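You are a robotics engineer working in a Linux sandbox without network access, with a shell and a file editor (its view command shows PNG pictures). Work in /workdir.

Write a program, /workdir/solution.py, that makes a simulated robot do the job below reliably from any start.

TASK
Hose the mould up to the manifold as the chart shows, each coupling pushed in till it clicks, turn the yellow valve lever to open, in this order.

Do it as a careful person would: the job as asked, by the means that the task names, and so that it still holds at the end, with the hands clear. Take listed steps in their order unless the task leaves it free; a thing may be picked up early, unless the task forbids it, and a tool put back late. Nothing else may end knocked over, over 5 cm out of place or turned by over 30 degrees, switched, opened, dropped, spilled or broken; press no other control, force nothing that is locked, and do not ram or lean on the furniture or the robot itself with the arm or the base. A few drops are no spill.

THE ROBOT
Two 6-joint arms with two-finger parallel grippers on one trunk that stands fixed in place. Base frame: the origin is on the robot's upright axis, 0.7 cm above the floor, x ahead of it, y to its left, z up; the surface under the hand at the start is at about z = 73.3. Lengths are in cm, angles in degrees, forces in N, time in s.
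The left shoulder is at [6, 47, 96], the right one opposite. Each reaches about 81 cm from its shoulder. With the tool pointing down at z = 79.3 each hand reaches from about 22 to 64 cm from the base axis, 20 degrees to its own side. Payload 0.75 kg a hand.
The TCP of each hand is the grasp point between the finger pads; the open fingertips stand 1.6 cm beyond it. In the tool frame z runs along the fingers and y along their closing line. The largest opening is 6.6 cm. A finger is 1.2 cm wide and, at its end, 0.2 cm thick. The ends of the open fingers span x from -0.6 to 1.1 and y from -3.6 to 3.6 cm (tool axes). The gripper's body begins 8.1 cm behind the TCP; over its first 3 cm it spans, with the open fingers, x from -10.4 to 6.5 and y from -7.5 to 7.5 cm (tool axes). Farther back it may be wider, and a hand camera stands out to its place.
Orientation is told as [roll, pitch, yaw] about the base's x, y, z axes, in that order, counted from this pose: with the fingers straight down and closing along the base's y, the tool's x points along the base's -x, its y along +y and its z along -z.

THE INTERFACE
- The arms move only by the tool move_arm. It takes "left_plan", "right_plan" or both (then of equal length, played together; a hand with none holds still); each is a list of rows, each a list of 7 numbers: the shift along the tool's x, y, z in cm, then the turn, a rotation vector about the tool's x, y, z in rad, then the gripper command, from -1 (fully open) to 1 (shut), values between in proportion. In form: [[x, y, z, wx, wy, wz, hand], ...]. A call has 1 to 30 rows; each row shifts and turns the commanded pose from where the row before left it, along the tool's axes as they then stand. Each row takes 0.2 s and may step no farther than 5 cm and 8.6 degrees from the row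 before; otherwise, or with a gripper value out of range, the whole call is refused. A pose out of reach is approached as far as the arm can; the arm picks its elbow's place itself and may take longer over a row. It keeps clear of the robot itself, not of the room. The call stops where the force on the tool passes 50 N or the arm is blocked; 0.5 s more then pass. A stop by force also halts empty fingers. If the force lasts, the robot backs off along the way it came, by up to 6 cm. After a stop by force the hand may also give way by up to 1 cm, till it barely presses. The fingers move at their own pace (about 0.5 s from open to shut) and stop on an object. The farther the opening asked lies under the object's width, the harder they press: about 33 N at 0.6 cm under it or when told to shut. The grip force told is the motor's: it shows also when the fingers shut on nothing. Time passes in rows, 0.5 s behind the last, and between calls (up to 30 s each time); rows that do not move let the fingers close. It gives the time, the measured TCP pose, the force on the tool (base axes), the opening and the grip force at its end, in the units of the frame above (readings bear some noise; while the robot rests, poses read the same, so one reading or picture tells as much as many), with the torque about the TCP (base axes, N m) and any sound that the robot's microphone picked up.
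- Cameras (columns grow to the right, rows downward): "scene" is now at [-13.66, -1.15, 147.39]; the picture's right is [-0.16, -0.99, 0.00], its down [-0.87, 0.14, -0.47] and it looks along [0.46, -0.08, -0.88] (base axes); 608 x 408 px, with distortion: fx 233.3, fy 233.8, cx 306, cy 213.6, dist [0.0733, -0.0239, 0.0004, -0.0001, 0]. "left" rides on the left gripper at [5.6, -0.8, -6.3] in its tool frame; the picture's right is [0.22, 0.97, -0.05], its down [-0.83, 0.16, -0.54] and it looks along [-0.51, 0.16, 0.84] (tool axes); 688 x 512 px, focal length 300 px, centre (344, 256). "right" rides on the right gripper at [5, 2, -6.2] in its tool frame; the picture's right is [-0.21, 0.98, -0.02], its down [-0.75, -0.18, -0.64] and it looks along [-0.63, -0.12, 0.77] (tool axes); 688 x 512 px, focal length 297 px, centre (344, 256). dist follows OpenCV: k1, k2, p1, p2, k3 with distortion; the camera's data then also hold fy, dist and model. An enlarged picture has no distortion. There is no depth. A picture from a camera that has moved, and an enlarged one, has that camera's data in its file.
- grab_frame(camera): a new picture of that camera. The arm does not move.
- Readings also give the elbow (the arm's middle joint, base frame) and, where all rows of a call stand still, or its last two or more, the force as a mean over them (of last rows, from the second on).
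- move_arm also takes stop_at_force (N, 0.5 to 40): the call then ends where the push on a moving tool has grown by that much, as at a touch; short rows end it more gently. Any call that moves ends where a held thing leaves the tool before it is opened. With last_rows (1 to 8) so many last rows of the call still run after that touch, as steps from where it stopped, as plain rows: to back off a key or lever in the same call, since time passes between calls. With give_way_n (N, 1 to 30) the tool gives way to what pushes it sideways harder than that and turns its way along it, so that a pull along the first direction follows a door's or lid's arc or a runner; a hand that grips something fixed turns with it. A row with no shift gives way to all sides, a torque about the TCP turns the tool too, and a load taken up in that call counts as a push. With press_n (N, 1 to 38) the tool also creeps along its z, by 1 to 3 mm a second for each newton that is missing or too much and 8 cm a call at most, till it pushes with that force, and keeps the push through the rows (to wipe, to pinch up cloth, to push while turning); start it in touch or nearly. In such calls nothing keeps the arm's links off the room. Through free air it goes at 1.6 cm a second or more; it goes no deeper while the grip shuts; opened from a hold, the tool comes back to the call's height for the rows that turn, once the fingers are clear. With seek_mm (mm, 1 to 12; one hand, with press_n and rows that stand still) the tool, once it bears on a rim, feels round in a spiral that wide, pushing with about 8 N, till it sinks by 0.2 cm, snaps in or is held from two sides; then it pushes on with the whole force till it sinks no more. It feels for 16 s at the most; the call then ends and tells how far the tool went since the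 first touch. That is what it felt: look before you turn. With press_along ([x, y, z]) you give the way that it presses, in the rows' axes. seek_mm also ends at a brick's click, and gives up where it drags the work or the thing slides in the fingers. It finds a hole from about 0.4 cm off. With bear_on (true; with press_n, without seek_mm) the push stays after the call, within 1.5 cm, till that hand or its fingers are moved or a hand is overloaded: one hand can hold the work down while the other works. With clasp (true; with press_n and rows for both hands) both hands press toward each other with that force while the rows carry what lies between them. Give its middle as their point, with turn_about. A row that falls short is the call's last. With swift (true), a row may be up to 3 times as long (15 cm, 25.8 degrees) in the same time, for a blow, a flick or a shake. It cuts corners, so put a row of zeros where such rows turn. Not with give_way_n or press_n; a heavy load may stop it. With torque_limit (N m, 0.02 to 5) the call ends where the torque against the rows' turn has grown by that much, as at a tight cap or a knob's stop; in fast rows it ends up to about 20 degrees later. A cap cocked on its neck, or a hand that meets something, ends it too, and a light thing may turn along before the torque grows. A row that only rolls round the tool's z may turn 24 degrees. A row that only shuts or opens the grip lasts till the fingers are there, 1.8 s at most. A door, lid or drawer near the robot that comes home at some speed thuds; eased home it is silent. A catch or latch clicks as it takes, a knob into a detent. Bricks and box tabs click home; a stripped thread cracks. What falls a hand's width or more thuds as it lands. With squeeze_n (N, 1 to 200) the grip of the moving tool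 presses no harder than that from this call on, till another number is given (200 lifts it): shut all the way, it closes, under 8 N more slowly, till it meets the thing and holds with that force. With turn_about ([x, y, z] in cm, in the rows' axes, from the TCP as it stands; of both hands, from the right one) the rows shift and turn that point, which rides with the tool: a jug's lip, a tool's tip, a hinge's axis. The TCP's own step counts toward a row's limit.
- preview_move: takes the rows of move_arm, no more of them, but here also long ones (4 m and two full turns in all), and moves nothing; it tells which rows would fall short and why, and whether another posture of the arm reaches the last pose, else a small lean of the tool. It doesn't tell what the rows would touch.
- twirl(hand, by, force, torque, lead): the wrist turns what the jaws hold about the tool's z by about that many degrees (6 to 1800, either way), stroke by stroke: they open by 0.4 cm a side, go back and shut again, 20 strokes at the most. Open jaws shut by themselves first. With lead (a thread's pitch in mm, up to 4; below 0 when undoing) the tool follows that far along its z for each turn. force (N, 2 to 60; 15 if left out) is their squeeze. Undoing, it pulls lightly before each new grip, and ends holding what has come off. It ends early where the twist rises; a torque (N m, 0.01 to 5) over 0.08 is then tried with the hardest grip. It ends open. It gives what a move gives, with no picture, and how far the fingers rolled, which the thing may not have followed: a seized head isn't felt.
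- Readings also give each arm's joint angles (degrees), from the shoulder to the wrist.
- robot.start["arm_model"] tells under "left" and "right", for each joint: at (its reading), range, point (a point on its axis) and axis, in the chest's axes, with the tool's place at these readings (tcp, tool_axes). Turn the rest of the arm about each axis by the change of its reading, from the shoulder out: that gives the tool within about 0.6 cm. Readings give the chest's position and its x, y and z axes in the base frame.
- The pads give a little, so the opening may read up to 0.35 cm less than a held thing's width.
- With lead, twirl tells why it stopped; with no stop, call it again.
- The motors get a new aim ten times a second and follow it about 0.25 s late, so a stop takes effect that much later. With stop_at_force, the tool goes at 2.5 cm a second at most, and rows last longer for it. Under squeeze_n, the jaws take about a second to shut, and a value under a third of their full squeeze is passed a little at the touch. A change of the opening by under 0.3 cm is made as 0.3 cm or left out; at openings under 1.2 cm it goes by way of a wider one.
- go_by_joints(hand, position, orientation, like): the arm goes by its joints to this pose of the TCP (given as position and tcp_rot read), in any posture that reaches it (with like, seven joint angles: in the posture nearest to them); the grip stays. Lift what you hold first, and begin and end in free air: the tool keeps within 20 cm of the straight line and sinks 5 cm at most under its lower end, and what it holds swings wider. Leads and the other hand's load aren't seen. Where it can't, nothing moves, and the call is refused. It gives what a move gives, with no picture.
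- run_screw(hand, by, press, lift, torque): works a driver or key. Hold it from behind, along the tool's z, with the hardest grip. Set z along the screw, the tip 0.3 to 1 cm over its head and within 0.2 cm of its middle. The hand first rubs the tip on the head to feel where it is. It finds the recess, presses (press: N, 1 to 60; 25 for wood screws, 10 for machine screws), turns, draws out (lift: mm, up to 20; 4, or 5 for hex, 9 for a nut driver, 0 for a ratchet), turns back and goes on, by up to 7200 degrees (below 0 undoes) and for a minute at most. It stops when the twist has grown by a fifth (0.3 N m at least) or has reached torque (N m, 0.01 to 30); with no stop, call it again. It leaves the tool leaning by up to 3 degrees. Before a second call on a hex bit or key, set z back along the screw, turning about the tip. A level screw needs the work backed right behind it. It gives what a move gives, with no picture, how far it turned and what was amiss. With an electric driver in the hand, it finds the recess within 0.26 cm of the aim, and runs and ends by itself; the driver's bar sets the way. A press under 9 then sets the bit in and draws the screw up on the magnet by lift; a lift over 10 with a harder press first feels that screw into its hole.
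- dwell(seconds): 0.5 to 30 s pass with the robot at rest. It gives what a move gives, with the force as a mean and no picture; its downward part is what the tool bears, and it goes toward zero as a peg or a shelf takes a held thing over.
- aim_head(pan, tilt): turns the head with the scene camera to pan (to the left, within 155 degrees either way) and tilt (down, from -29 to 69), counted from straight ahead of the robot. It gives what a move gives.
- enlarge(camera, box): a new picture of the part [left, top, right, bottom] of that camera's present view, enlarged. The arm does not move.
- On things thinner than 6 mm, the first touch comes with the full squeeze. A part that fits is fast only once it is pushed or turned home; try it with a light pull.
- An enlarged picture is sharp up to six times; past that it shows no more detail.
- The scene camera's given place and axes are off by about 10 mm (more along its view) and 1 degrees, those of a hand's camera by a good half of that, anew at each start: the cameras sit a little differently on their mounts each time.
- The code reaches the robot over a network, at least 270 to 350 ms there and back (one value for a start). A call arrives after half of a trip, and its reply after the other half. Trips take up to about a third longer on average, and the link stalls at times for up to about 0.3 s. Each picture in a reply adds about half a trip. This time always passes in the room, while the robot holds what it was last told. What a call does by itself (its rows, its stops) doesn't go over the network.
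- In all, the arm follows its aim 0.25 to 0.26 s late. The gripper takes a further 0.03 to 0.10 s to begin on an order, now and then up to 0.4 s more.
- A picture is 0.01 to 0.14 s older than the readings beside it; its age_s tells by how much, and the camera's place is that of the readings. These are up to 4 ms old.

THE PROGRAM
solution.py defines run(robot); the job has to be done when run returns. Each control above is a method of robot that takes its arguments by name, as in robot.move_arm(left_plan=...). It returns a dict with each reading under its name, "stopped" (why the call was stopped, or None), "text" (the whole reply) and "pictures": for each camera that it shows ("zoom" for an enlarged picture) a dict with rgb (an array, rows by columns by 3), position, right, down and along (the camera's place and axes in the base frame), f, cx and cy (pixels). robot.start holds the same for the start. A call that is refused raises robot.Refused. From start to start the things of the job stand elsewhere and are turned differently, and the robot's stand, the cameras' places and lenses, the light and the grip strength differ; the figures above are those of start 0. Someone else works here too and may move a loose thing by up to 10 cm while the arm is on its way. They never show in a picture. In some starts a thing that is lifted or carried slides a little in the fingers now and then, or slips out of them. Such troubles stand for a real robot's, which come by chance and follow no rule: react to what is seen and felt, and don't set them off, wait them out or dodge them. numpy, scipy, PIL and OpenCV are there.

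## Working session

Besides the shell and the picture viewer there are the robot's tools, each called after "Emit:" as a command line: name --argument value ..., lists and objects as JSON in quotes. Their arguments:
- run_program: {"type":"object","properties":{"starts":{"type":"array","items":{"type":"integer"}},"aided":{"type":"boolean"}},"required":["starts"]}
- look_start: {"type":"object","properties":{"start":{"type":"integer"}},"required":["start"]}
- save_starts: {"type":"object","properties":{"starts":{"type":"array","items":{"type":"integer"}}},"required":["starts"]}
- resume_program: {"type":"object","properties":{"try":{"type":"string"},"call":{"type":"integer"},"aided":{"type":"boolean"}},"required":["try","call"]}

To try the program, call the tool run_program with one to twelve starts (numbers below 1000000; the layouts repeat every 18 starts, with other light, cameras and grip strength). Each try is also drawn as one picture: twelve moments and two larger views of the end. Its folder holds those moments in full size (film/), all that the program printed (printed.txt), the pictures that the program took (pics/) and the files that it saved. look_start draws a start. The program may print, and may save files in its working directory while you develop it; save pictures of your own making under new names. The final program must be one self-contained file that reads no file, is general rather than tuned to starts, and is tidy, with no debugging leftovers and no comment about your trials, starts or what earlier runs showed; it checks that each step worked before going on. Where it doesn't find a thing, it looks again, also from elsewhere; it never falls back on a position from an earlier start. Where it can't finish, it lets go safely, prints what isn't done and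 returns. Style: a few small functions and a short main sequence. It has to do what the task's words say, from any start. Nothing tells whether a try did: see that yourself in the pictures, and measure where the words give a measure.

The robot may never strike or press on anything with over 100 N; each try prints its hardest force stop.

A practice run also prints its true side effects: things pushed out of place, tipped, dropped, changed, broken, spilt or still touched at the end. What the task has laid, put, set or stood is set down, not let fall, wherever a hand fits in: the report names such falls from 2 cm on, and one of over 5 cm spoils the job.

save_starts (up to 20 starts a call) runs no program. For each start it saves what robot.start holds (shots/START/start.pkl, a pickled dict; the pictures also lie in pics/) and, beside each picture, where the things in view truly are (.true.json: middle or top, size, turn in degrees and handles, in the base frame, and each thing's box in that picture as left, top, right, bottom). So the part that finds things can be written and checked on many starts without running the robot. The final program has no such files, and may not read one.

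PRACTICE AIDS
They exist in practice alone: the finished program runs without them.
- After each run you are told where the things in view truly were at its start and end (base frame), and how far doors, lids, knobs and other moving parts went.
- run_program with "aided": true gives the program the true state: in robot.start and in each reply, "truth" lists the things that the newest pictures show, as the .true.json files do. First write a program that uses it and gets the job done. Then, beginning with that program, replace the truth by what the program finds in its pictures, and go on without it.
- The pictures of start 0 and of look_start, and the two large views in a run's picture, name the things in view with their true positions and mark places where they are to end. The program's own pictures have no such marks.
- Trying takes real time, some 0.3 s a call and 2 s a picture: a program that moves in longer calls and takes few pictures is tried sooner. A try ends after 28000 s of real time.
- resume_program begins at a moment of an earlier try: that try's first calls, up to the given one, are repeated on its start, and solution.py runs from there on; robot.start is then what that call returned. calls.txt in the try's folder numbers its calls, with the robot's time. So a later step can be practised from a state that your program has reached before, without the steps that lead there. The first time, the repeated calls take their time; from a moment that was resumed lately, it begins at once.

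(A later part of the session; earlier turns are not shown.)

```bash
cd /workdir && cat src/g_plan.py
```

```text
# ---------------------------------------------------------------- room and reach

# How far the hand may lean back over the hose, and how well it then sees both tip and port.
TILTS = {-2: 0.55, 4: 0.7, 10: 0.85, 16: 1, 22: 0.85, 28: 0.3}
GRIPS = {tilt: frame((-0.4, 0, -0.85), pitch=tilt) for tilt in TILTS}  # a coupling in the hand
# How far it may lean sideways, and how welcome that is; the far leans are a last resort.
ROLLS = {roll: 1 - abs(roll) / 100 if abs(roll) < 40 else 0.01
         for roll in (-56, -52, *range(-48, 49, 6), 52, 56)}
STRADDLE = 3.3  # the opening that passes over a sleeve

Way = namedtuple("Way", "comfort arm grip")


def clearances(bench, points):
    """How far these points are from the blocks and the plugged couplings."""
    solids = [(bench.blocks[name], *box, 0) for name in SOLIDS for box in SOLIDS[name]]
    solids += [(bench.port(name), (-6, 0, 0), (0, 0, 0), SLEEVE_RADIUS) for name in bench.plugged]
    least = np.inf
    for pose, low, high, rounding in solids:
        local = place(inv(pose), points)
        least = np.minimum(least, norm(local - np.clip(local, low, high), axis=-1) - rounding)
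    return least


def comfort(bench, arm, pose):
    """Up to 1 where the hand has room and reach to spare, below 0 where it can't go."""
    points = place(pose, arm.corners(STRADDLE))
    room = min(clearances(bench, points).min(), points[:, 0].min() - BODY)
    return min(arm.spare(pose) / 25, 2.5 * (room - 0.2), 1)


def lane(bench, name):
    """The length and the bend (degrees a cm) of a run-up to that port with room for the hose."""
    def room(choice):
        length, bend = choice
        start = bench.port(name) @ frame(yaw=bend * (length + 0.6)) @ frame((-length - TIP, 0, 0))
        return min(clearances(bench, place(start, [(-2.2, 0, 0), (-4.2, 0, 0)])).min(), 0.6)

    return max([(3, 0), (1.4, 0), (1.4, 4), (1.4, -4)], key=room)


def at_port(bench, name, roll, grip, depth, aside=0):
    """The hand's pose when the tip is at that depth, in the lane or beside it."""
    skew = lane(bench, name)[1] * (0.6 - depth + 4 * abs(aside))
    return (bench.port(name) @ frame(yaw=skew) @ frame((depth - TIP, 0, 0), roll)
            @ frame((0, aside, 0)) @ inv(grip))


def best_roll(bench, arm, grip, name):
    """The comfort of plugging with this grip, and the sideways lean that gives it."""
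    def worst(roll):
        return min(comfort(bench, arm, end @ frame(roll=roll) @ inv(grip)) for end in ends)

    ends = [at_port(bench, name, 0, frame(), depth)
            for depth in (-lane(bench, name)[0], TIP - COLLAR)]
    return max((worst(roll) * welcome, roll) for roll, welcome in ROLLS.items())


def plugging_ways(bench, name):
    """The better ways to reach that port, with their comfort as a share of the best."""
    ways = [Way(best_roll(bench, arm, grip, name)[0] * TILTS[tilt], arm, grip)
            for arm, (tilt, grip) in product(bench.arms, GRIPS.items())]
    best = max(way.comfort for way in ways)
    if best <= 0:
        raise Failed("no hand can get at it")
    return [way._replace(comfort=way.comfort / best) for way in ways if way.comfort > 0.35 * best]


def span(bench, colour):
    """The length of a taut hose between its ports, round the mould's nearer corner if need be."""
    start, end = (place(inv(bench.blocks["mould"]) @ bench.port(name), EXIT)
                  for name in bench.chart[colour])
    corner = np.array([-0.5, np.copysign(12, start[1]), 0])
    hindered = abs(start[1]) > 12 and np.cross(corner - end, start - end)[2] * start[1] < 0
    return norm(start - corner) + norm(end - corner) if hindered else norm(start - end)


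def servable(bench, name):
    """Whether a hand and the hose can get to that port; prints why not."""
    colour = bench.colour(name)
    try:
        plugging_ways(bench, name)
        if name == bench.chart[colour][1] and span(bench, colour) > LONGEST_HOSE:
            raise Failed(f"the {colour} hose is too short for the way the mould stands")
    except Failed as why:
        print(f"Port {name}: {why}.")
        return False
    return True


def plugging_order(bench):
    """Ports that others would bar, the mould's own loop from the right, the rest from the left."""
    def turn(name):
        filled = copy(bench)
        filled.plugged = set(PORTS) - {name}
        try:
            plugging_ways(filled, name)
        except Failed:
            return -len(PORTS)
        across = any(PORTS[port][0] == "manifold" for port in bench.chart[bench.colour(name)])
        return list(PORTS).index(name) * (1 if across else -1)

    return sorted(PORTS, key=turn)


def carrying_ways(bench):
    """The ways to take hold on the bench; a sideways lean is for tight places only."""
    grips = [(1 - abs(tilt - 22) / 40, grip) for tilt, grip in GRIPS.items()]
    grips += [(0.15, raised(GRIPS[tilt], -0.2) @ frame(roll=roll))
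              for tilt, roll in product((4, 22), (-16, 16))]
    return [Way(ease, arm, grip) for arm, (ease, grip) in product(bench.arms, grips)]


def best_way(bench, ways, *ends):
    """The best of these ways for a hand that also has to reach a coupling at these poses."""
    def rated(way):
        rest = min(comfort(bench, way.arm, end @ inv(way.grip)) for end in ends)
        return way._replace(comfort=min(way.comfort, 2 * rest))

    return max(map(rated, ways), key=itemgetter(0), default=Way(-1, None, None))


def other_hoses(bench, colour):
    return np.concatenate([points for other, points in bench.hoses.items() if other != colour])


def room_at(bench, colour, places, above=0):
    """How far fingers that come down on these places stay from blocks and hoses in their way."""
    stubs = [place(bench.port(name), np.linspace(0, (-9, 0, -1), 10)) for name in bench.plugged]
    others = np.concatenate([other_hoses(bench, colour), *stubs])
    others = others[others[:, 2] > bench.top() + above]
    flare = np.interp(others[:, 2] - bench.top(), [1, 4], [0, 2])
    gaps = norm((places[..., None, :] - others) * FLAT, axis=-1) - flare
    return np.minimum(gaps.min(-1, initial=np.inf), clearances(bench, places) - 1)


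def sidestep(bench, colour, end):
    """How far to its left to straddle a coupling, so that no finger lands on a hose beside it."""
    landings = place(end, [(0, 1.8, -0.3), (0, -1.8, -0.3)])
    left, right = distance(landings, other_hoses(bench, colour)).clip(max=1.9)
    return np.clip(left - right, -0.6, 0.6)


def room_later(bench, name, places):
    """The room at these places once the hoses that come before that port's have been hung."""
    order, room = bench.order, np.inf
    for colour in {bench.colour(port) for port in set(order[:order.index(name)]) - bench.plugged}:
        if colour != bench.colour(name):
            legs = [place(bench.port(port), np.linspace(0, (-16, 0, 0), 10))
                    for port in bench.chart[colour]]
            room = min(room, np.min(distance(places * FLAT, np.linspace(*legs, 10) * FLAT)) - 1.5)
    return room


def free_spot(bench, name, end):
    """The way to carry that end to a free spot from where a hand gets on to its port; the spot."""
    def merit(spot):
        body = place(spot, [(-3, 0, 0), (0, 0, 0), (2, 0, 0)])
        return (6 * min(*room_at(bench, colour, body), room_later(bench, name, body), 4)
                - norm(body[1] - place(port, (-16, 0, 0))) - 0.7 * norm(body[1] - end[:3, 3]))

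    colour, port, onward = bench.colour(name), bench.port(name), plugging_ways(bench, name)
    places = (45, 0, bench.top() + SLEEVE_RADIUS) + grid((18, 1.5), (45, 1.5), (0, 1))
    for anchor in bench.anchors(colour):
        far = distance(places, anchor)
        places = places[(far > NARROWEST_LOOP) & (far < max(norm(place(port, EXIT) - anchor), 24))]
    spots = [frame(point, yaw=np.clip(heading(pointing(point, point - end[:3, 3])), -most, most))
             for point in places for most in (20, 50)]
    easiest = best_way(bench, carrying_ways(bench), end).comfort
    ways = [way for way in carrying_ways(bench) if way.comfort > 0.35 * easiest]
    for spring, spot in product((2.5, 1, 0), sorted(spots, key=merit, reverse=True)[:700]):
        if all(best_way(bench, onward, spot @ frame((x, y, 0))).comfort > 0.05
               for x, y in ((spring, spring), (spring, -spring), (-spring / 2, 0))):
            way = best_way(bench, ways, end, spot)
            if way.comfort > 0.05:
                return way, spot
    raise Failed("no hand can bring the coupling to a free spot")


def snags(bench, colour, way, poses):
    """Whether the hand's camera would sweep through another hose between these poses."""
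    ends = [place(pose @ inv(way.grip) @ way.arm.mount, CAMERA) for pose in poses]
    return distance(np.linspace(*ends, 6), other_hoses(bench, colour)).min() < 1.5


def tug_merits(bench, colour, end, hold, goals):
    """Best are short, untried pulls with room that leave the end free and pointing ahead."""
    leash, trails = norm(end - hold), unit(end - goals)
    ends = goals + leash * trails
    on_the_way = room_at(bench, colour, np.linspace(hold[None], goals, 7), above=1.5).min(0)
    return (8 * min(room_at(bench, colour, hold), 3) - leash * (2 + leash / 20)
            + np.interp(on_the_way, [-1, 0.5, 3], [-60, 2, 12])
            + 6 * np.minimum(room_at(bench, colour, ends), ends[:, 0] - BODY - 6).clip(max=5)
            + 30 * np.minimum(trails[:, 0], 0.7)
            + distance(goals, end) - 1.3 * distance(goals, hold)
            - 8 * sum(distance(goals, tried) < 4 for tried in bench.tugged[-5:]))


def best_tug(bench, colour, end):
    """The way to draw the end at that place into the open, and the hose's poses in that pull."""
    own, tugs = bench.hoses[colour], []
    pulls = np.concatenate([circle(0, far, "", axes=(0, 1), count=18).points for far in (6, 9, 12)])
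    for i in np.flatnonzero((own[:, 2] < bench.top() + 2) & (distance(own, end) > 4))[::2]:
        near = own[distance(own, own[i]) < 2]
        axis = np.linalg.svd(near - near.mean(0))[2][0] * FLAT
        point = np.r_[own[i, :2], bench.top() + 0.7]
        goals = point + pulls
        draws = distance(goals, end) > norm(end - point) + 3
        for anchor in bench.anchors(colour):
            draws &= distance(goals, anchor) < max(norm(point - anchor) + 1, 0.85 * SPACING * i - 3)
        merits = tug_merits(bench, colour, end, point, goals)
        tugs += [(merit, pointing(point, way), pointing(goal, way))
                 for merit, goal in zip(merits[draws], goals[draws]) for way in (axis, -axis)]
    for _, *poses in sorted(tugs, key=itemgetter(0), reverse=True):
        ways = [way for way in carrying_ways(bench) if not snags(bench, colour, way, poses)]
        way = best_way(bench, ways, *poses)
        if way.comfort > 0.2:
            return way, *poses
    raise Failed(f"no hand can get at the {colour} hose")


def route(bench, arm, colour, goal):
    """Poses that lead a held coupling round the blocks, and round or else over hanging hoses."""
    def lifted(pose, height):
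        return raised(pose, bench.top() + height - pose[2, 3])

    def room(poses):
        points = np.concatenate([place(pose, body) for pose in poses])
        return clearances(bench, points).min() if min(map(arm.spare, poses)) > -4 else -1

    def hooks(poses):
        gaps = distance([pose[:3, 3] for pose in poses], loops)
        return gaps.min() < min(2.5, 0.9 * gaps[0])

    def cost(poses):
        places = np.array([pose[:3, 3] for pose in poses])
        low, arch = places[0, 2] < bench.top() + 8, places[1, 2] - places[0, 2]
        gaps = distance(np.linspace(places[::2], places[1:2], 12) * FLAT, loops * FLAT)
        crossing = gaps.min() < min(5, 0.9 * gaps[0].min())
        for anchor in bench.anchors(colour):
            first, middle, last = distance(places, anchor)
            crossing += 3.0 * (middle > max(first, 24 if low else last) + 1)
        detour = norm(places[1] - raised(midway, arch)[:3, 3])
        return detour + 200 * crossing if low else 3 * detour + (40 - arch) * crossing

    start, body = arm.pose(), np.r_[arm.corners(2), [(2.6, 0, -2), (-3, 0, -1), (0, 0, -1.8)]]
    loops = np.reshape([point for other, points in bench.hoses.items() for point in points
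                        if len(bench.anchors(other)) == 2], (-1, 3))
    midway = lifted(arm.path(start, goal, 2)[1], 9.3)
    heights = [(z, z) for z in (3.5, 6.5, 9.3, 11.5, 14.5)] + [(11.5, bench.over_loops)]
    routes = [(lifted(start, z), lifted(frame(aside) @ midway, peak), lifted(goal, max(z, 9.3)))
              for z, peak in heights for aside in grid((18, 3), (18, 3), (0, 1))]
    for first, via, last in sorted(routes, key=cost):
        needed = np.clip(0.8 * room([first, last]), 0.8, 2.5)
        if room([via]) <= needed:
            continue
        path = arm.path(first, via, 10) + arm.path(via, last, 10)
        if room(path) > needed and not hooks(path):
            note('route', first[:3, 3], via[:3, 3], last[:3, 3], cost((first, via, last)))  #DEV
            return first, via, last
    raise Failed("there is no way round the blocks")
```

```bash
cd /workdir && cat src/h_work.py src/z_main.py
```

```text
# ---------------------------------------------------------------- finding the couplings

def head_views(bench):
    middle = np.mean([place(bench.port(name), (-10, 0, -PORT_HEIGHT)) for name in PORTS], axis=0)
    right, left = (45, -32, middle[2]), (45, 28, middle[2])
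    for point, width in (middle, 66), (right, 62), (left, 62), (middle, 40):
        yield bench.look(point, width)


def hand_views(bench):
    for x, y in product((32, 44), (-10, 10, -30, 30)):
        arm = bench.arms[y < 0]
        arm.jaws = OPEN
        with suppress(Stopped):
            arm.move(frame((x, y, bench.top() + 22), pitch=20), rest=2)
        view = arm.look()
        arm.go_home()
        yield view


def loose_ends(bench, colour, views):
    """The couplings of that hose that are not plugged in."""
    ports = [name for name in bench.chart[colour] if name in bench.plugged]
    known = [place(bench.port(name), (-COLLAR, 0, 0)) for name in ports]
    ends = []
    for view in views:
        for end in find_couplings(view, colour, bench.top() + SLEEVE_RADIUS, 1):
            ray = unit(end[:3, 3] - view.pose[:3, 3])
            if all(norm(np.cross(ray, point - end[:3, 3])) > 1.7 for point in known):
                known.append(end[:3, 3])
                ends.append(end)
        if len(known) >= 2:
            break
    note('ends', colour, *ends, *truths(colour))  #DEV
    return ends[:2 - len(ports)]


def see_block(bench, block, point):
    """The head's view of that point of a block, the block's pose in it and how well it fits."""
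    pose = bench.blocks[block]
    view = bench.look(place(pose, point), 30)
    seen, hits = fit(view, pose, SHAPES[block].outline, 0.6, (0.5, 0.5, 0.2, 0.1, 0.1, 1))
    note('block', block, inv(pose) @ seen, hits.mean())  #DEV
    return view, seen, hits.mean()


def inspect(bench):
    """See where the blocks stand and what is in their ports. Gives the unlatched couplings."""
    unlatched = {}
    for block, pose in bench.blocks.items():
        view, seen, score = see_block(bench, block, (-1, 0, 0))
        if score < 0.17:
            moved = find_block_anywhere(bench, bench.look(pose[:3, 3], 70), block)
            bench.blocks[block] = pose if moved is None else raised(moved, (pose - moved)[2, 3])
            continue
        for name in (name for name in PORTS if PORTS[name][0] == block):
            port = seen @ inv(pose) @ bench.port(name)
            bare = fit(view, port, ring(0), 0.1, [0.01] * 6)[1].mean() > 0.5
            view.hide(place(port, (0.5, 0, 0) + grid((0.8, 0.8), (0.7, 0.7), (0.6, 0.6))))
            guesses = [port @ frame((-COLLAR - out, 0, 0)) for out in (0, 0.6)]
            score, end = fit_coupling(view, bench.colour(name), guesses, 0.3,
                                      (1, 0.2, 0.03, 0.1, 1, 3))
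            note('in', name, score, inv(port) @ end @ frame((TIP, 0, 0)))  #DEV
            if bare or (score >= 0.3 and (inv(port) @ end)[0, 3] < -COLLAR - 0.35):
                if name in bench.plugged: note('LOST', name)  #DEV
                bench.plugged.discard(name)
            if score >= 0.38 and name not in bench.plugged:
                unlatched[name] = bench.port(name) @ inv(port) @ end
    return unlatched


def trace_hoses(bench):
    """Points along each hose, which sinks from the ports that hold it toward the bench."""
    def hanging(pixels, free):
        height = np.interp(free, [2, 18], [PORT_HEIGHT, 2.5 * len(anchors) - 2])
        return view.on_level(pixels, bench.top() + height[:, None])

    view = bench.look((40, bench.blocks["manifold"][1, 3] - 13, bench.top()), 100)
    for name, boxes in SOLIDS.items():
        for low, high in boxes:
            corners = list(product(*zip(np.subtract(low, 0.7), np.add(high, 0.7))))
            view.hide(place(bench.blocks[name], corners))
    wide = int(2.5 * view.scale(BENCH_MIDDLE))
    for colour in bench.chart:
        mask = (look_map(view, colour, 0.8) > 0.55) & (view.hidden == 0)
        mask &= ~ndimage.binary_opening(mask, np.ones((wide, wide)))
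        pixels, anchors = np.argwhere(mask)[:, ::-1], bench.anchors(colour)
        points = view.on_level(pixels, bench.top() + 0.5)
        for _ in range(2 * len(anchors)):
            points = hanging(pixels, distance(points, anchors))
        start = anchors[0] if anchors else (30, 0, bench.top())
        points = middle_line(points, start, bridge=5 if colour == "black" else 9)
        if len(anchors) == 1:
            along = SPACING * np.arange(len(points)) - 3
            points = hanging(view.project(points), np.maximum(along, distance(points, anchors)))
        note('hose', colour, len(points))  #DEV
        if len(anchors) == 2:
            points = np.r_[np.linspace(anchors[0], points[0], 8), points,
                           np.linspace(points[-1], anchors[1], 8)]
            points = np.linspace(points, points[::-1], 8)[:4].reshape(-1, 3)
        bench.hoses[colour] = points


def guesses_around(view, colour, end):
    """Where a coupling that the head camera saw at `end` may lie in a hand's view."""
    for step in sorted(grid((0.7, 0.7), (0.6, 0.6), (0, 1)), key=norm):
        yield end @ frame(step)
    for lift in (0, 1.8, 3.6):
        for pose in find_couplings(view, colour, end[2, 3] + lift, 4):
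            if norm(pose[:3, 3] - end[:3, 3]) < 5 and pose[:3, 0] @ end[:3, 0] > 0.7:
                yield pose


def refit(view, colour, guesses, reach, slack):
    score, pose = fit_coupling(view, colour, guesses, reach, slack)
    note('refit', score)  #DEV
    if score < 0.3:
        raise Failed(f"the {colour} coupling is not where it was seen")
    return pose


# ---------------------------------------------------------------- picking up and laying down

def aloft(bench, arm, pose):
    """That pose raised clear of the work, and turned back where the last joint would run out."""
    high = raised(pose, max(0, bench.top() + 22 - pose[2, 3]))
    *joints, last = np.unwrap([arm.joints(pose), arm.joints(high)], axis=0)[1]
    return arm.pose_at([*joints, np.clip(last, *np.radians(JOINT_RANGES[:, 5]))])


def withdraw(bench, arm):
    """Let go, draw the fingers off and take the hand away; open wider where they stick."""
    joints = arm.angles()
    for width in (4, 5, OPEN, OPEN):
        joints[1] -= SLACK[1]
        with suppress(Stopped):
            if arm.jaws < width:
                arm.grip(width)
        with suppress(Stopped):
            clear = arm.pose_at(joints) @ frame((0, 0, 3))
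            arm.move(arm.pose_at(joints), clear, step=0.8, rest=0)
            arm.move(aloft(bench, arm, clear), step=2, rest=0)
        with suppress(Stopped):
            if arm.pose()[2, 3] > bench.top() + 16 and not arm.reply["stopped"]:
                return arm.go_home()
    raise Failed(f"the {arm.side} hand is caught")


def clear_hands(bench):
    for arm in bench.arms:
        if arm.aim is not arm.home:
            withdraw(bench, arm)


def hover(bench, arm, pose, width):
    arm.jaws, arm.lead, arm.sounds = width, np.zeros(6), []
    arm.move(aloft(bench, arm, pose), pose, rest=2)


def pick(bench, arm, colour, end, grip, slack=(1.5, 1.5, 1.5, 0.1, 10, 10)):
    """Take a coupling by its sleeve, looking again at each stage of the way down."""
    def above(height, along=0):
        lift = max(0, bench.top() + SLEEVE_RADIUS - 0.2 - end[2, 3])
        level = raised(pointing(end[:3, 3], end[:3, 0]), lift)
        aside = sidestep(bench, colour, level)
        return level @ frame((along, aside, 0)) @ inv(grip) @ frame((0, 0, height))

    hover(bench, arm, above(9, -1.5), 5)
    view = arm.look()
    end = refit(view, colour, guesses_around(view, colour, end), 0.5, slack)
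    for height in (5.5, 2.8):
        note('pick', end)  #DEV
        arm.ease(above(height), learn=1)
        end = refit(arm.look(), colour, [end], 0.7, slack)
    arm.grip(STRADDLE)
    for attempt in range(5):
        miss = arm.ease(above(0), learn=0.5)
        note('down', end, miss, arm['wrist_force'])  #DEV
        if np.all(abs(miss[:3]) < np.add((0.4, 0.5, 0.4), 0.07 * attempt)):
            arm.grip(0)
            break
        resistance = norm(arm["wrist_force"])
        arm.ease(above(1.5 if resistance < 15 else 2.8))
        if resistance > 30:
            break
    note('opening', arm['opening'])  #DEV
    if not 1.4 < arm["opening"] < 1.9:
        raise Failed(f"the {colour} coupling was not gripped")


def carry(bench, arm, colour, goal):
    try:
        arm.move(*route(bench, arm, colour, goal), goal, step=2, rest=2)
    except Stopped:
        bench.over_loops = 24
        raise
    if arm["opening"] < 1.4:
        raise Failed("the coupling slipped out of the fingers")


def lay_down(bench, arm, colour, spot, grip):
    goal = raised(spot, max(0, bench.top() + SLEEVE_RADIUS - spot[2, 3])) @ inv(grip)
    carry(bench, arm, colour, raised(goal, 4))
    arm.lead = np.zeros(6)
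    arm.ease(raised(goal, 2), learn=1)
    arm.ease(raised(goal, 0.7))
    note('laid', inv(goal) @ arm.pose(), arm['wrist_force'])  #DEV


# ---------------------------------------------------------------- plugging in

def sight(bench, arm, name, grip, reach):
    """Measure the held coupling and its port in one picture. Gives the grip."""
    block = PORTS[name][0]
    held = arm.pose() @ frame(grip[:3, 3] * (1, 0, 1), pitch=np.degrees(-np.arcsin(grip[2, 0])))
    view = arm.look(place(held, (1.5, 0, 0)), 12)
    guesses = (held @ frame((x, 0, z), pitch=pitch)
               for pitch, z, x in product((0, -12, 12), (0, -0.4, 0.4), (0, -0.6, 0.6)))
    held = refit(view, bench.colour(name), guesses, reach, (1.5, 0.1, 1.5, 0.1, 10, 1))
    pose, hits = fit(view, bench.blocks[block], SHAPES[block].outline, reach,
                     (reach, reach, reach, 0.3, 0.3, 0.3))
    note('sight', inv(arm.pose()) @ held, pose, hits.sum())  #DEV
    if hits.sum() >= 20:
        bench.blocks[block] = pose
    elif reach > 0.5 and hits.sum() < 10:
        raise Failed(f"port {name} is not where it was seen")
    return inv(arm.pose()) @ held


def tip_in(bench, arm, name, grip):
    """The place of the held coupling's tip in its port's frame."""
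    return place(inv(bench.port(name)) @ arm.pose() @ grip, (TIP, 0, 0))


def run_up(bench, arm, name, roll, grip, depth, learn=0.0):
    """Run the tip to that depth, from so far back that all joints slide on the way."""
    start, mouth, goal = (at_port(bench, name, roll, grip, x)
                          for x in (-lane(bench, name)[0], 0, depth))
    slack = SLACK * np.sign(arm.joints(mouth) - arm.joints(start))
    arm.move(arm.pose_at(arm.joints(start @ twist(arm.lead)) - slack), step=1.2, rest=0)
    arm.ease(start, goal, learn=learn)
    note('run', depth, inv(bench.port(name)) @ arm.pose() @ grip @ frame((TIP, 0, 0)), arm['wrist_force'])  #DEV


def run_in(bench, arm, name, roll, grip, drift):
    """Run the tip into the bore, aiming against its drift, and nudge it. Tells if it went in.

    Where the arm is soft, a deep run slides off.
    """
    port = bench.port(name)
    drifted = grip @ frame(place(frame(roll=-roll), drift))
    run_up(bench, arm, name, roll, drifted, np.clip(1.8 * arm.outward(port) ** 2, 0.2, 0.9))
    if norm(tip_in(bench, arm, name, grip)[1:]) < 0.25:
        arm.press(port[:3, 3], 5 * port[:3, 0], arm.pose())
    depth, *aside = tip_in(bench, arm, name, grip)
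    note('nudge', depth, *aside)  #DEV
    return depth > 0.33 + 0.4 * norm(aside)


def enter(bench, arm, name, grip):
    """Rehearse the run-up till it is true, then run the tip into the bore. Gives the grip."""
    roll = best_roll(bench, arm, grip, name)[1]
    behind, beside = arm.mount[:2, 3]
    aside = beside * max(0.5, 1.5 * abs(beside / behind))  # to see the port between the fingers
    carry(bench, arm, bench.colour(name),
          at_port(bench, name, roll, grip, -lane(bench, name)[0], aside))
    grip = sight(bench, arm, name, grip, 0.6)
    arm.lead, drift = np.zeros(6), np.zeros(3)
    for attempt in range(14):
        if comfort(bench, arm, at_port(bench, name, roll, grip, 0)) < -0.2:
            raise Failed("the coupling has slid in the fingers")
        run_up(bench, arm, name, roll, grip, -0.6 if attempt else -1, max(1 / (1 + attempt), 0.4))
        grip = sight(bench, arm, name, grip, 0.25)
        if attempt and norm(tip_in(bench, arm, name, grip)[1:]) < 0.22:
            if run_in(bench, arm, name, roll, grip, drift):
                return grip
            miss = tip_in(bench, arm, name, grip)
            drift = 0.7 * drift + np.clip(miss * (0, 0.4, 0.3), -0.14, 0.14)
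    raise Failed(f"the coupling does not go into port {name}")


def rock(arm, port, pose, grip):
    """Walk the coupling in by rocking it about the port's mouth, where the arm is too weak."""
    mouth = grip @ frame((TIP - 0.8, 0, 0))
    poses = [pose @ mouth @ frame(yaw=yaw) @ inv(mouth) for yaw in (5, -5, 5, -5, 0)]
    arm.press(port[:3, 3], SIDEWAYS_FORCE * port[:3, 0], *poses, step=3.3)


def push_home(bench, arm, name, grip):
    """Push along the bore, ever harder and then with a wiggle, till it clicks; ease off.

    A coupling that has only been drawn back within its latch goes home without a new click.
    """
    port = bench.port(name)
    start, entered = inv(port) @ arm.pose(), tip_in(bench, arm, name, grip)[0]
    for force, wiggle in zip(range(8, 73, 4), [0] * 6 + [1.5, -1.5] * 6):
        advanced = port @ frame((tip_in(bench, arm, name, grip)[0] - entered, 0, 0))
        with suppress(Stopped):
            if force < SIDEWAYS_FORCE or arm.outward(port) > 0.2:
                arm.press(port[:3, 3], force * port[:3, 0], advanced @ frame(roll=wiggle) @ start)
            else:
                rock(arm, port, advanced @ start, grip)
        note('push', force, inv(port) @ arm.pose() @ grip @ frame((TIP, 0, 0)), arm['wrist_force'])  #DEV
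        tip = tip_in(bench, arm, name, grip)
        astray = norm(tip - (1.1, 0, 0)) > 1 or (force >= 20 and tip[0] < min(0.68, entered + 0.3))
        if "snap" in arm.sounds or astray or arm.reply["stopped"] or norm(arm["wrist_force"]) > 45:
            break
    with suppress(Stopped):
        arm.move(arm.pose(), step=1)
    if "snap" in arm.sounds:
        bench.clicks[name] = force
    elif force <= bench.clicks.get(name, np.inf):
        raise Failed(f"the coupling did not click in port {name}")
    bench.plugged.add(name)


def plug(bench, name, end):
    """Bring a loose end to its port; lay it back where that fails."""
    _, arm, grip = best_way(bench, plugging_ways(bench, name), end)
    bench.clicks.pop(name, None)
    pick(bench, arm, bench.colour(name), end, grip)
    try:
        grip = enter(bench, arm, name, grip)
        push_home(bench, arm, name, grip)
    except Failed:
        back = max(0, tip_in(bench, arm, name, grip)[0] + 1.4)
        with suppress(Stopped):
            arm.move(arm.pose() @ grip @ frame((-back, 0, 0)) @ inv(grip), step=0.6)
        if arm["opening"] > 0.5 and tip_in(bench, arm, name, grip)[0] < 0:
            lay_down(bench, arm, bench.colour(name), end, grip)
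        raise


def push_again(bench, name, end):
    """Take a new grip on a coupling that sticks in its port unlatched."""
    _, arm, grip = max(plugging_ways(bench, name), key=itemgetter(0))
    grip = grip @ frame(roll=-best_roll(bench, arm, grip, name)[1])
    pick(bench, arm, bench.colour(name), end, grip, slack=(0.5, 0.5, 0.3, 0.1, 0.5, 0.5))
    push_home(bench, arm, name, grip)


def shift(bench, name, end):
    """Move the end that is meant for that port to a better spot on the bench."""
    (_, arm, grip), spot = free_spot(bench, name, end)
    note('SHIFT', bench.colour(name), name, arm.side, grip, end, spot)  #DEV
    pick(bench, arm, bench.colour(name), end, grip)
    lay_down(bench, arm, bench.colour(name), spot, grip)


def tug(bench, name, end):
    """Draw an end that the fingers can't get at into the open, by its hose."""
    (_, arm, grip), hold, goal = best_tug(bench, bench.colour(name), end[:3, 3])
    note('SHIFT', bench.colour(name), 'TUG', arm.side, grip, end, hold, goal)  #DEV
    bench.tugged.append(goal[:3, 3])
    hover(bench, arm, hold @ inv(grip) @ frame((0, 0, 9)), 4)
    arm.feel(hold @ inv(grip) @ frame((0, 0, 4)), learn=1)
    arm.feel(hold @ inv(grip))
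    arm.grip(0)
    note('opening', arm['opening'])  #DEV
    for pose in raised(hold, 1.5), raised(goal, 1.2):
        arm.feel(pose @ inv(grip))


def bystander(bench, name):
    """The port of a half-plugged hose whose free end is about to be covered, else this port."""
    return next((other for other in PORTS
                 if other not in bench.plugged and bench.anchors(bench.colour(other))
                 and room_later(bench, other, bench.hoses[bench.colour(other)][-1]) < 1), name)


def next_step(bench, name, past):
    """The step that leads on toward that port after these past ones, with its port and end."""
    def drawbacks(end):
        return (best_way(bench, carrying_ways(bench), end).comfort < 0.05,
                room_at(bench, colour, end[:3, 3], above=1.5) < 1.3 - 0.5 * past.count(tug),
                best_way(bench, ways, end).comfort < 0.05,
                norm(end[:3, 3] - place(bench.port(port), (-12, 0, 0))))

    trace_hoses(bench)
    port = name if len(past) > 2 or bench.anchors(bench.colour(name)) else bystander(bench, name)
    colour, ways = bench.colour(port), plugging_ways(bench, port)
    ends = (loose_ends(bench, colour, head_views(bench))
            or loose_ends(bench, colour, hand_views(bench) if len(past) % 4 == 2 else []))
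    if not ends:
        return tug, port, frame(bench.hoses[colour][-1])
    end = sorted(ends, key=drawbacks)[past.count(Failed) // 3 % len(ends)]
    unreachable, covered, too_far, _ = drawbacks(end)
    way = best_way(bench, ways, end)  #DEV
    note('PLAN', colour, port, way.arm and way.arm.side, way.comfort, way.grip, drawbacks(end))  #DEV
    if unreachable or covered or past[-2:] == [Failed] * 2:
        return tug, port, end
    return shift if too_far or port != name else plug, port, end


def hose_up(bench, patience=8):
    """Look, take a step toward the first empty port, and so on; come back to a stubborn one."""
    bench.order = plugging_order(bench)
    past = {name: [] for name in bench.order if servable(bench, name)}
    while True:
        snapshot(bench)  #DEV
        unlatched = inspect(bench)
        waiting = [name for name in past if name not in bench.plugged]
        name = min(waiting, key=lambda name: len(past[name]) // patience, default=None)
        if name is None or len(past[name]) == 2 * patience:
            break
        step, port, end = push_again, name, unlatched.get(name)
        try:
            if end is None:
                step, port, end = next_step(bench, name, past[name])
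            step(bench, port, end)
        except Failed as why:
            print(f"Port {port}: {why}.")
            note('FAILED', str(why)[:60])  #DEV
            step = tug if step is tug else Failed
        past[name].append(step)
        clear_hands(bench)
    if len(bench.plugged) < len(PORTS):
        raise Failed("the valve has to stay shut while a port is empty")


# ---------------------------------------------------------------- the valve

PIVOT = frame((2.7, -3.2, 4.7))  # of the lever, on the manifold; open, the lever points along x
FINGERTIP = np.array([0, 0, -1.4])


def lever_angle(bench):
    """How far the lever is from open."""
    view, manifold, _ = see_block(bench, "manifold", PIVOT[:3, 3])
    pivot = manifold @ PIVOT
    spots = [(point, "brass", 1 / 9) for point in (5, 0, 0) + grid((1.5, 1.5), (0.5, 0.5), (0, 1))]
    maps = {"brass": look_map(view, "brass", 0.3 * view.scale(pivot[:3, 3]))}
    score, lever = search(view, spots, maps, pivot[None, :3, 3], heading(pivot) + np.arange(-9, 99))
    note('lever', score, heading(inv(pivot) @ lever))  #DEV
    if score < 0.6:
        raise Failed("the lever was not found")
    return heading(inv(pivot) @ lever)


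def push_lever(bench, arm, angle, firm):
    """Lead the shut fingers round behind the lever to its stop, pushing harder where they lag."""
    def behind(angle):
        tip = place(pivot @ frame(yaw=angle), (6.3, 0, -0.9))
        return frame(tip, 0, -42, heading(pointing(tip, tip - arm.shoulder))) @ frame(-FINGERTIP)

    pivot = bench.blocks["manifold"] @ PIVOT
    arm.jaws, arm.lead, force = 0, np.zeros(6), 0
    angle += 18
    arm.move(raised(behind(angle + 25), 10), raised(behind(angle + 25), 1.5), rest=0)
    arm.ease(raised(behind(angle + 10), 1), learn=1)
    arm.ease(behind(angle), learn=0.5)
    for _ in range(60):
        stride = np.clip(angle / 2 - 3, 2, 5)
        goal, onward = behind(angle - stride), -(pivot @ frame(yaw=angle))[:3, 1]
        arm.press(place(goal, FINGERTIP), force * onward, goal, step=0.2)
        tip = place(inv(pivot) @ arm.pose(), FINGERTIP)
        gain = angle - heading(pointing(tip, tip))
        note('turn', angle - gain, force, norm(tip[:2]), tip[2], arm['wrist_force'])  #DEV
        angle, force = angle - gain, max(force + 0.7 * stride - gain, 0)
        at_stop = angle < 3 or norm(arm["wrist_force"]) > (firm if angle < 10 else 47)
        if at_stop or force > 50 or norm(tip) > 8.5:
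            break
    arm.ease(behind(angle + 15))


def open_valve(bench):
    arm = bench.arms[0]
    for attempt in range(8):
        angle = lever_angle(bench)
        if angle < (1.5 if attempt < 4 else 3.5):
            return
        with suppress(Stopped):
            push_lever(bench, arm, angle, 38 if angle > 10 else 43)
        with suppress(Stopped):
            arm.move(arm.pose() @ frame((0, 0, 4)), step=1)
        withdraw(bench, arm)
    raise Failed("the lever does not turn")


# ---------------------------------------------------------------- the job

def run(robot):
    bench = Bench(robot)
    try:
        survey(bench)
        hose_up(bench)
        open_valve(bench)
    except (Failed, robot.Refused) as why:
        with suppress(Failed, robot.Refused):
            clear_hands(bench)
        undone = [f"port {name}" for name in PORTS if name not in bench.plugged] + ["the valve"]
        print(f"Stopped: {why}. Not done: {', '.join(undone)}.")
```

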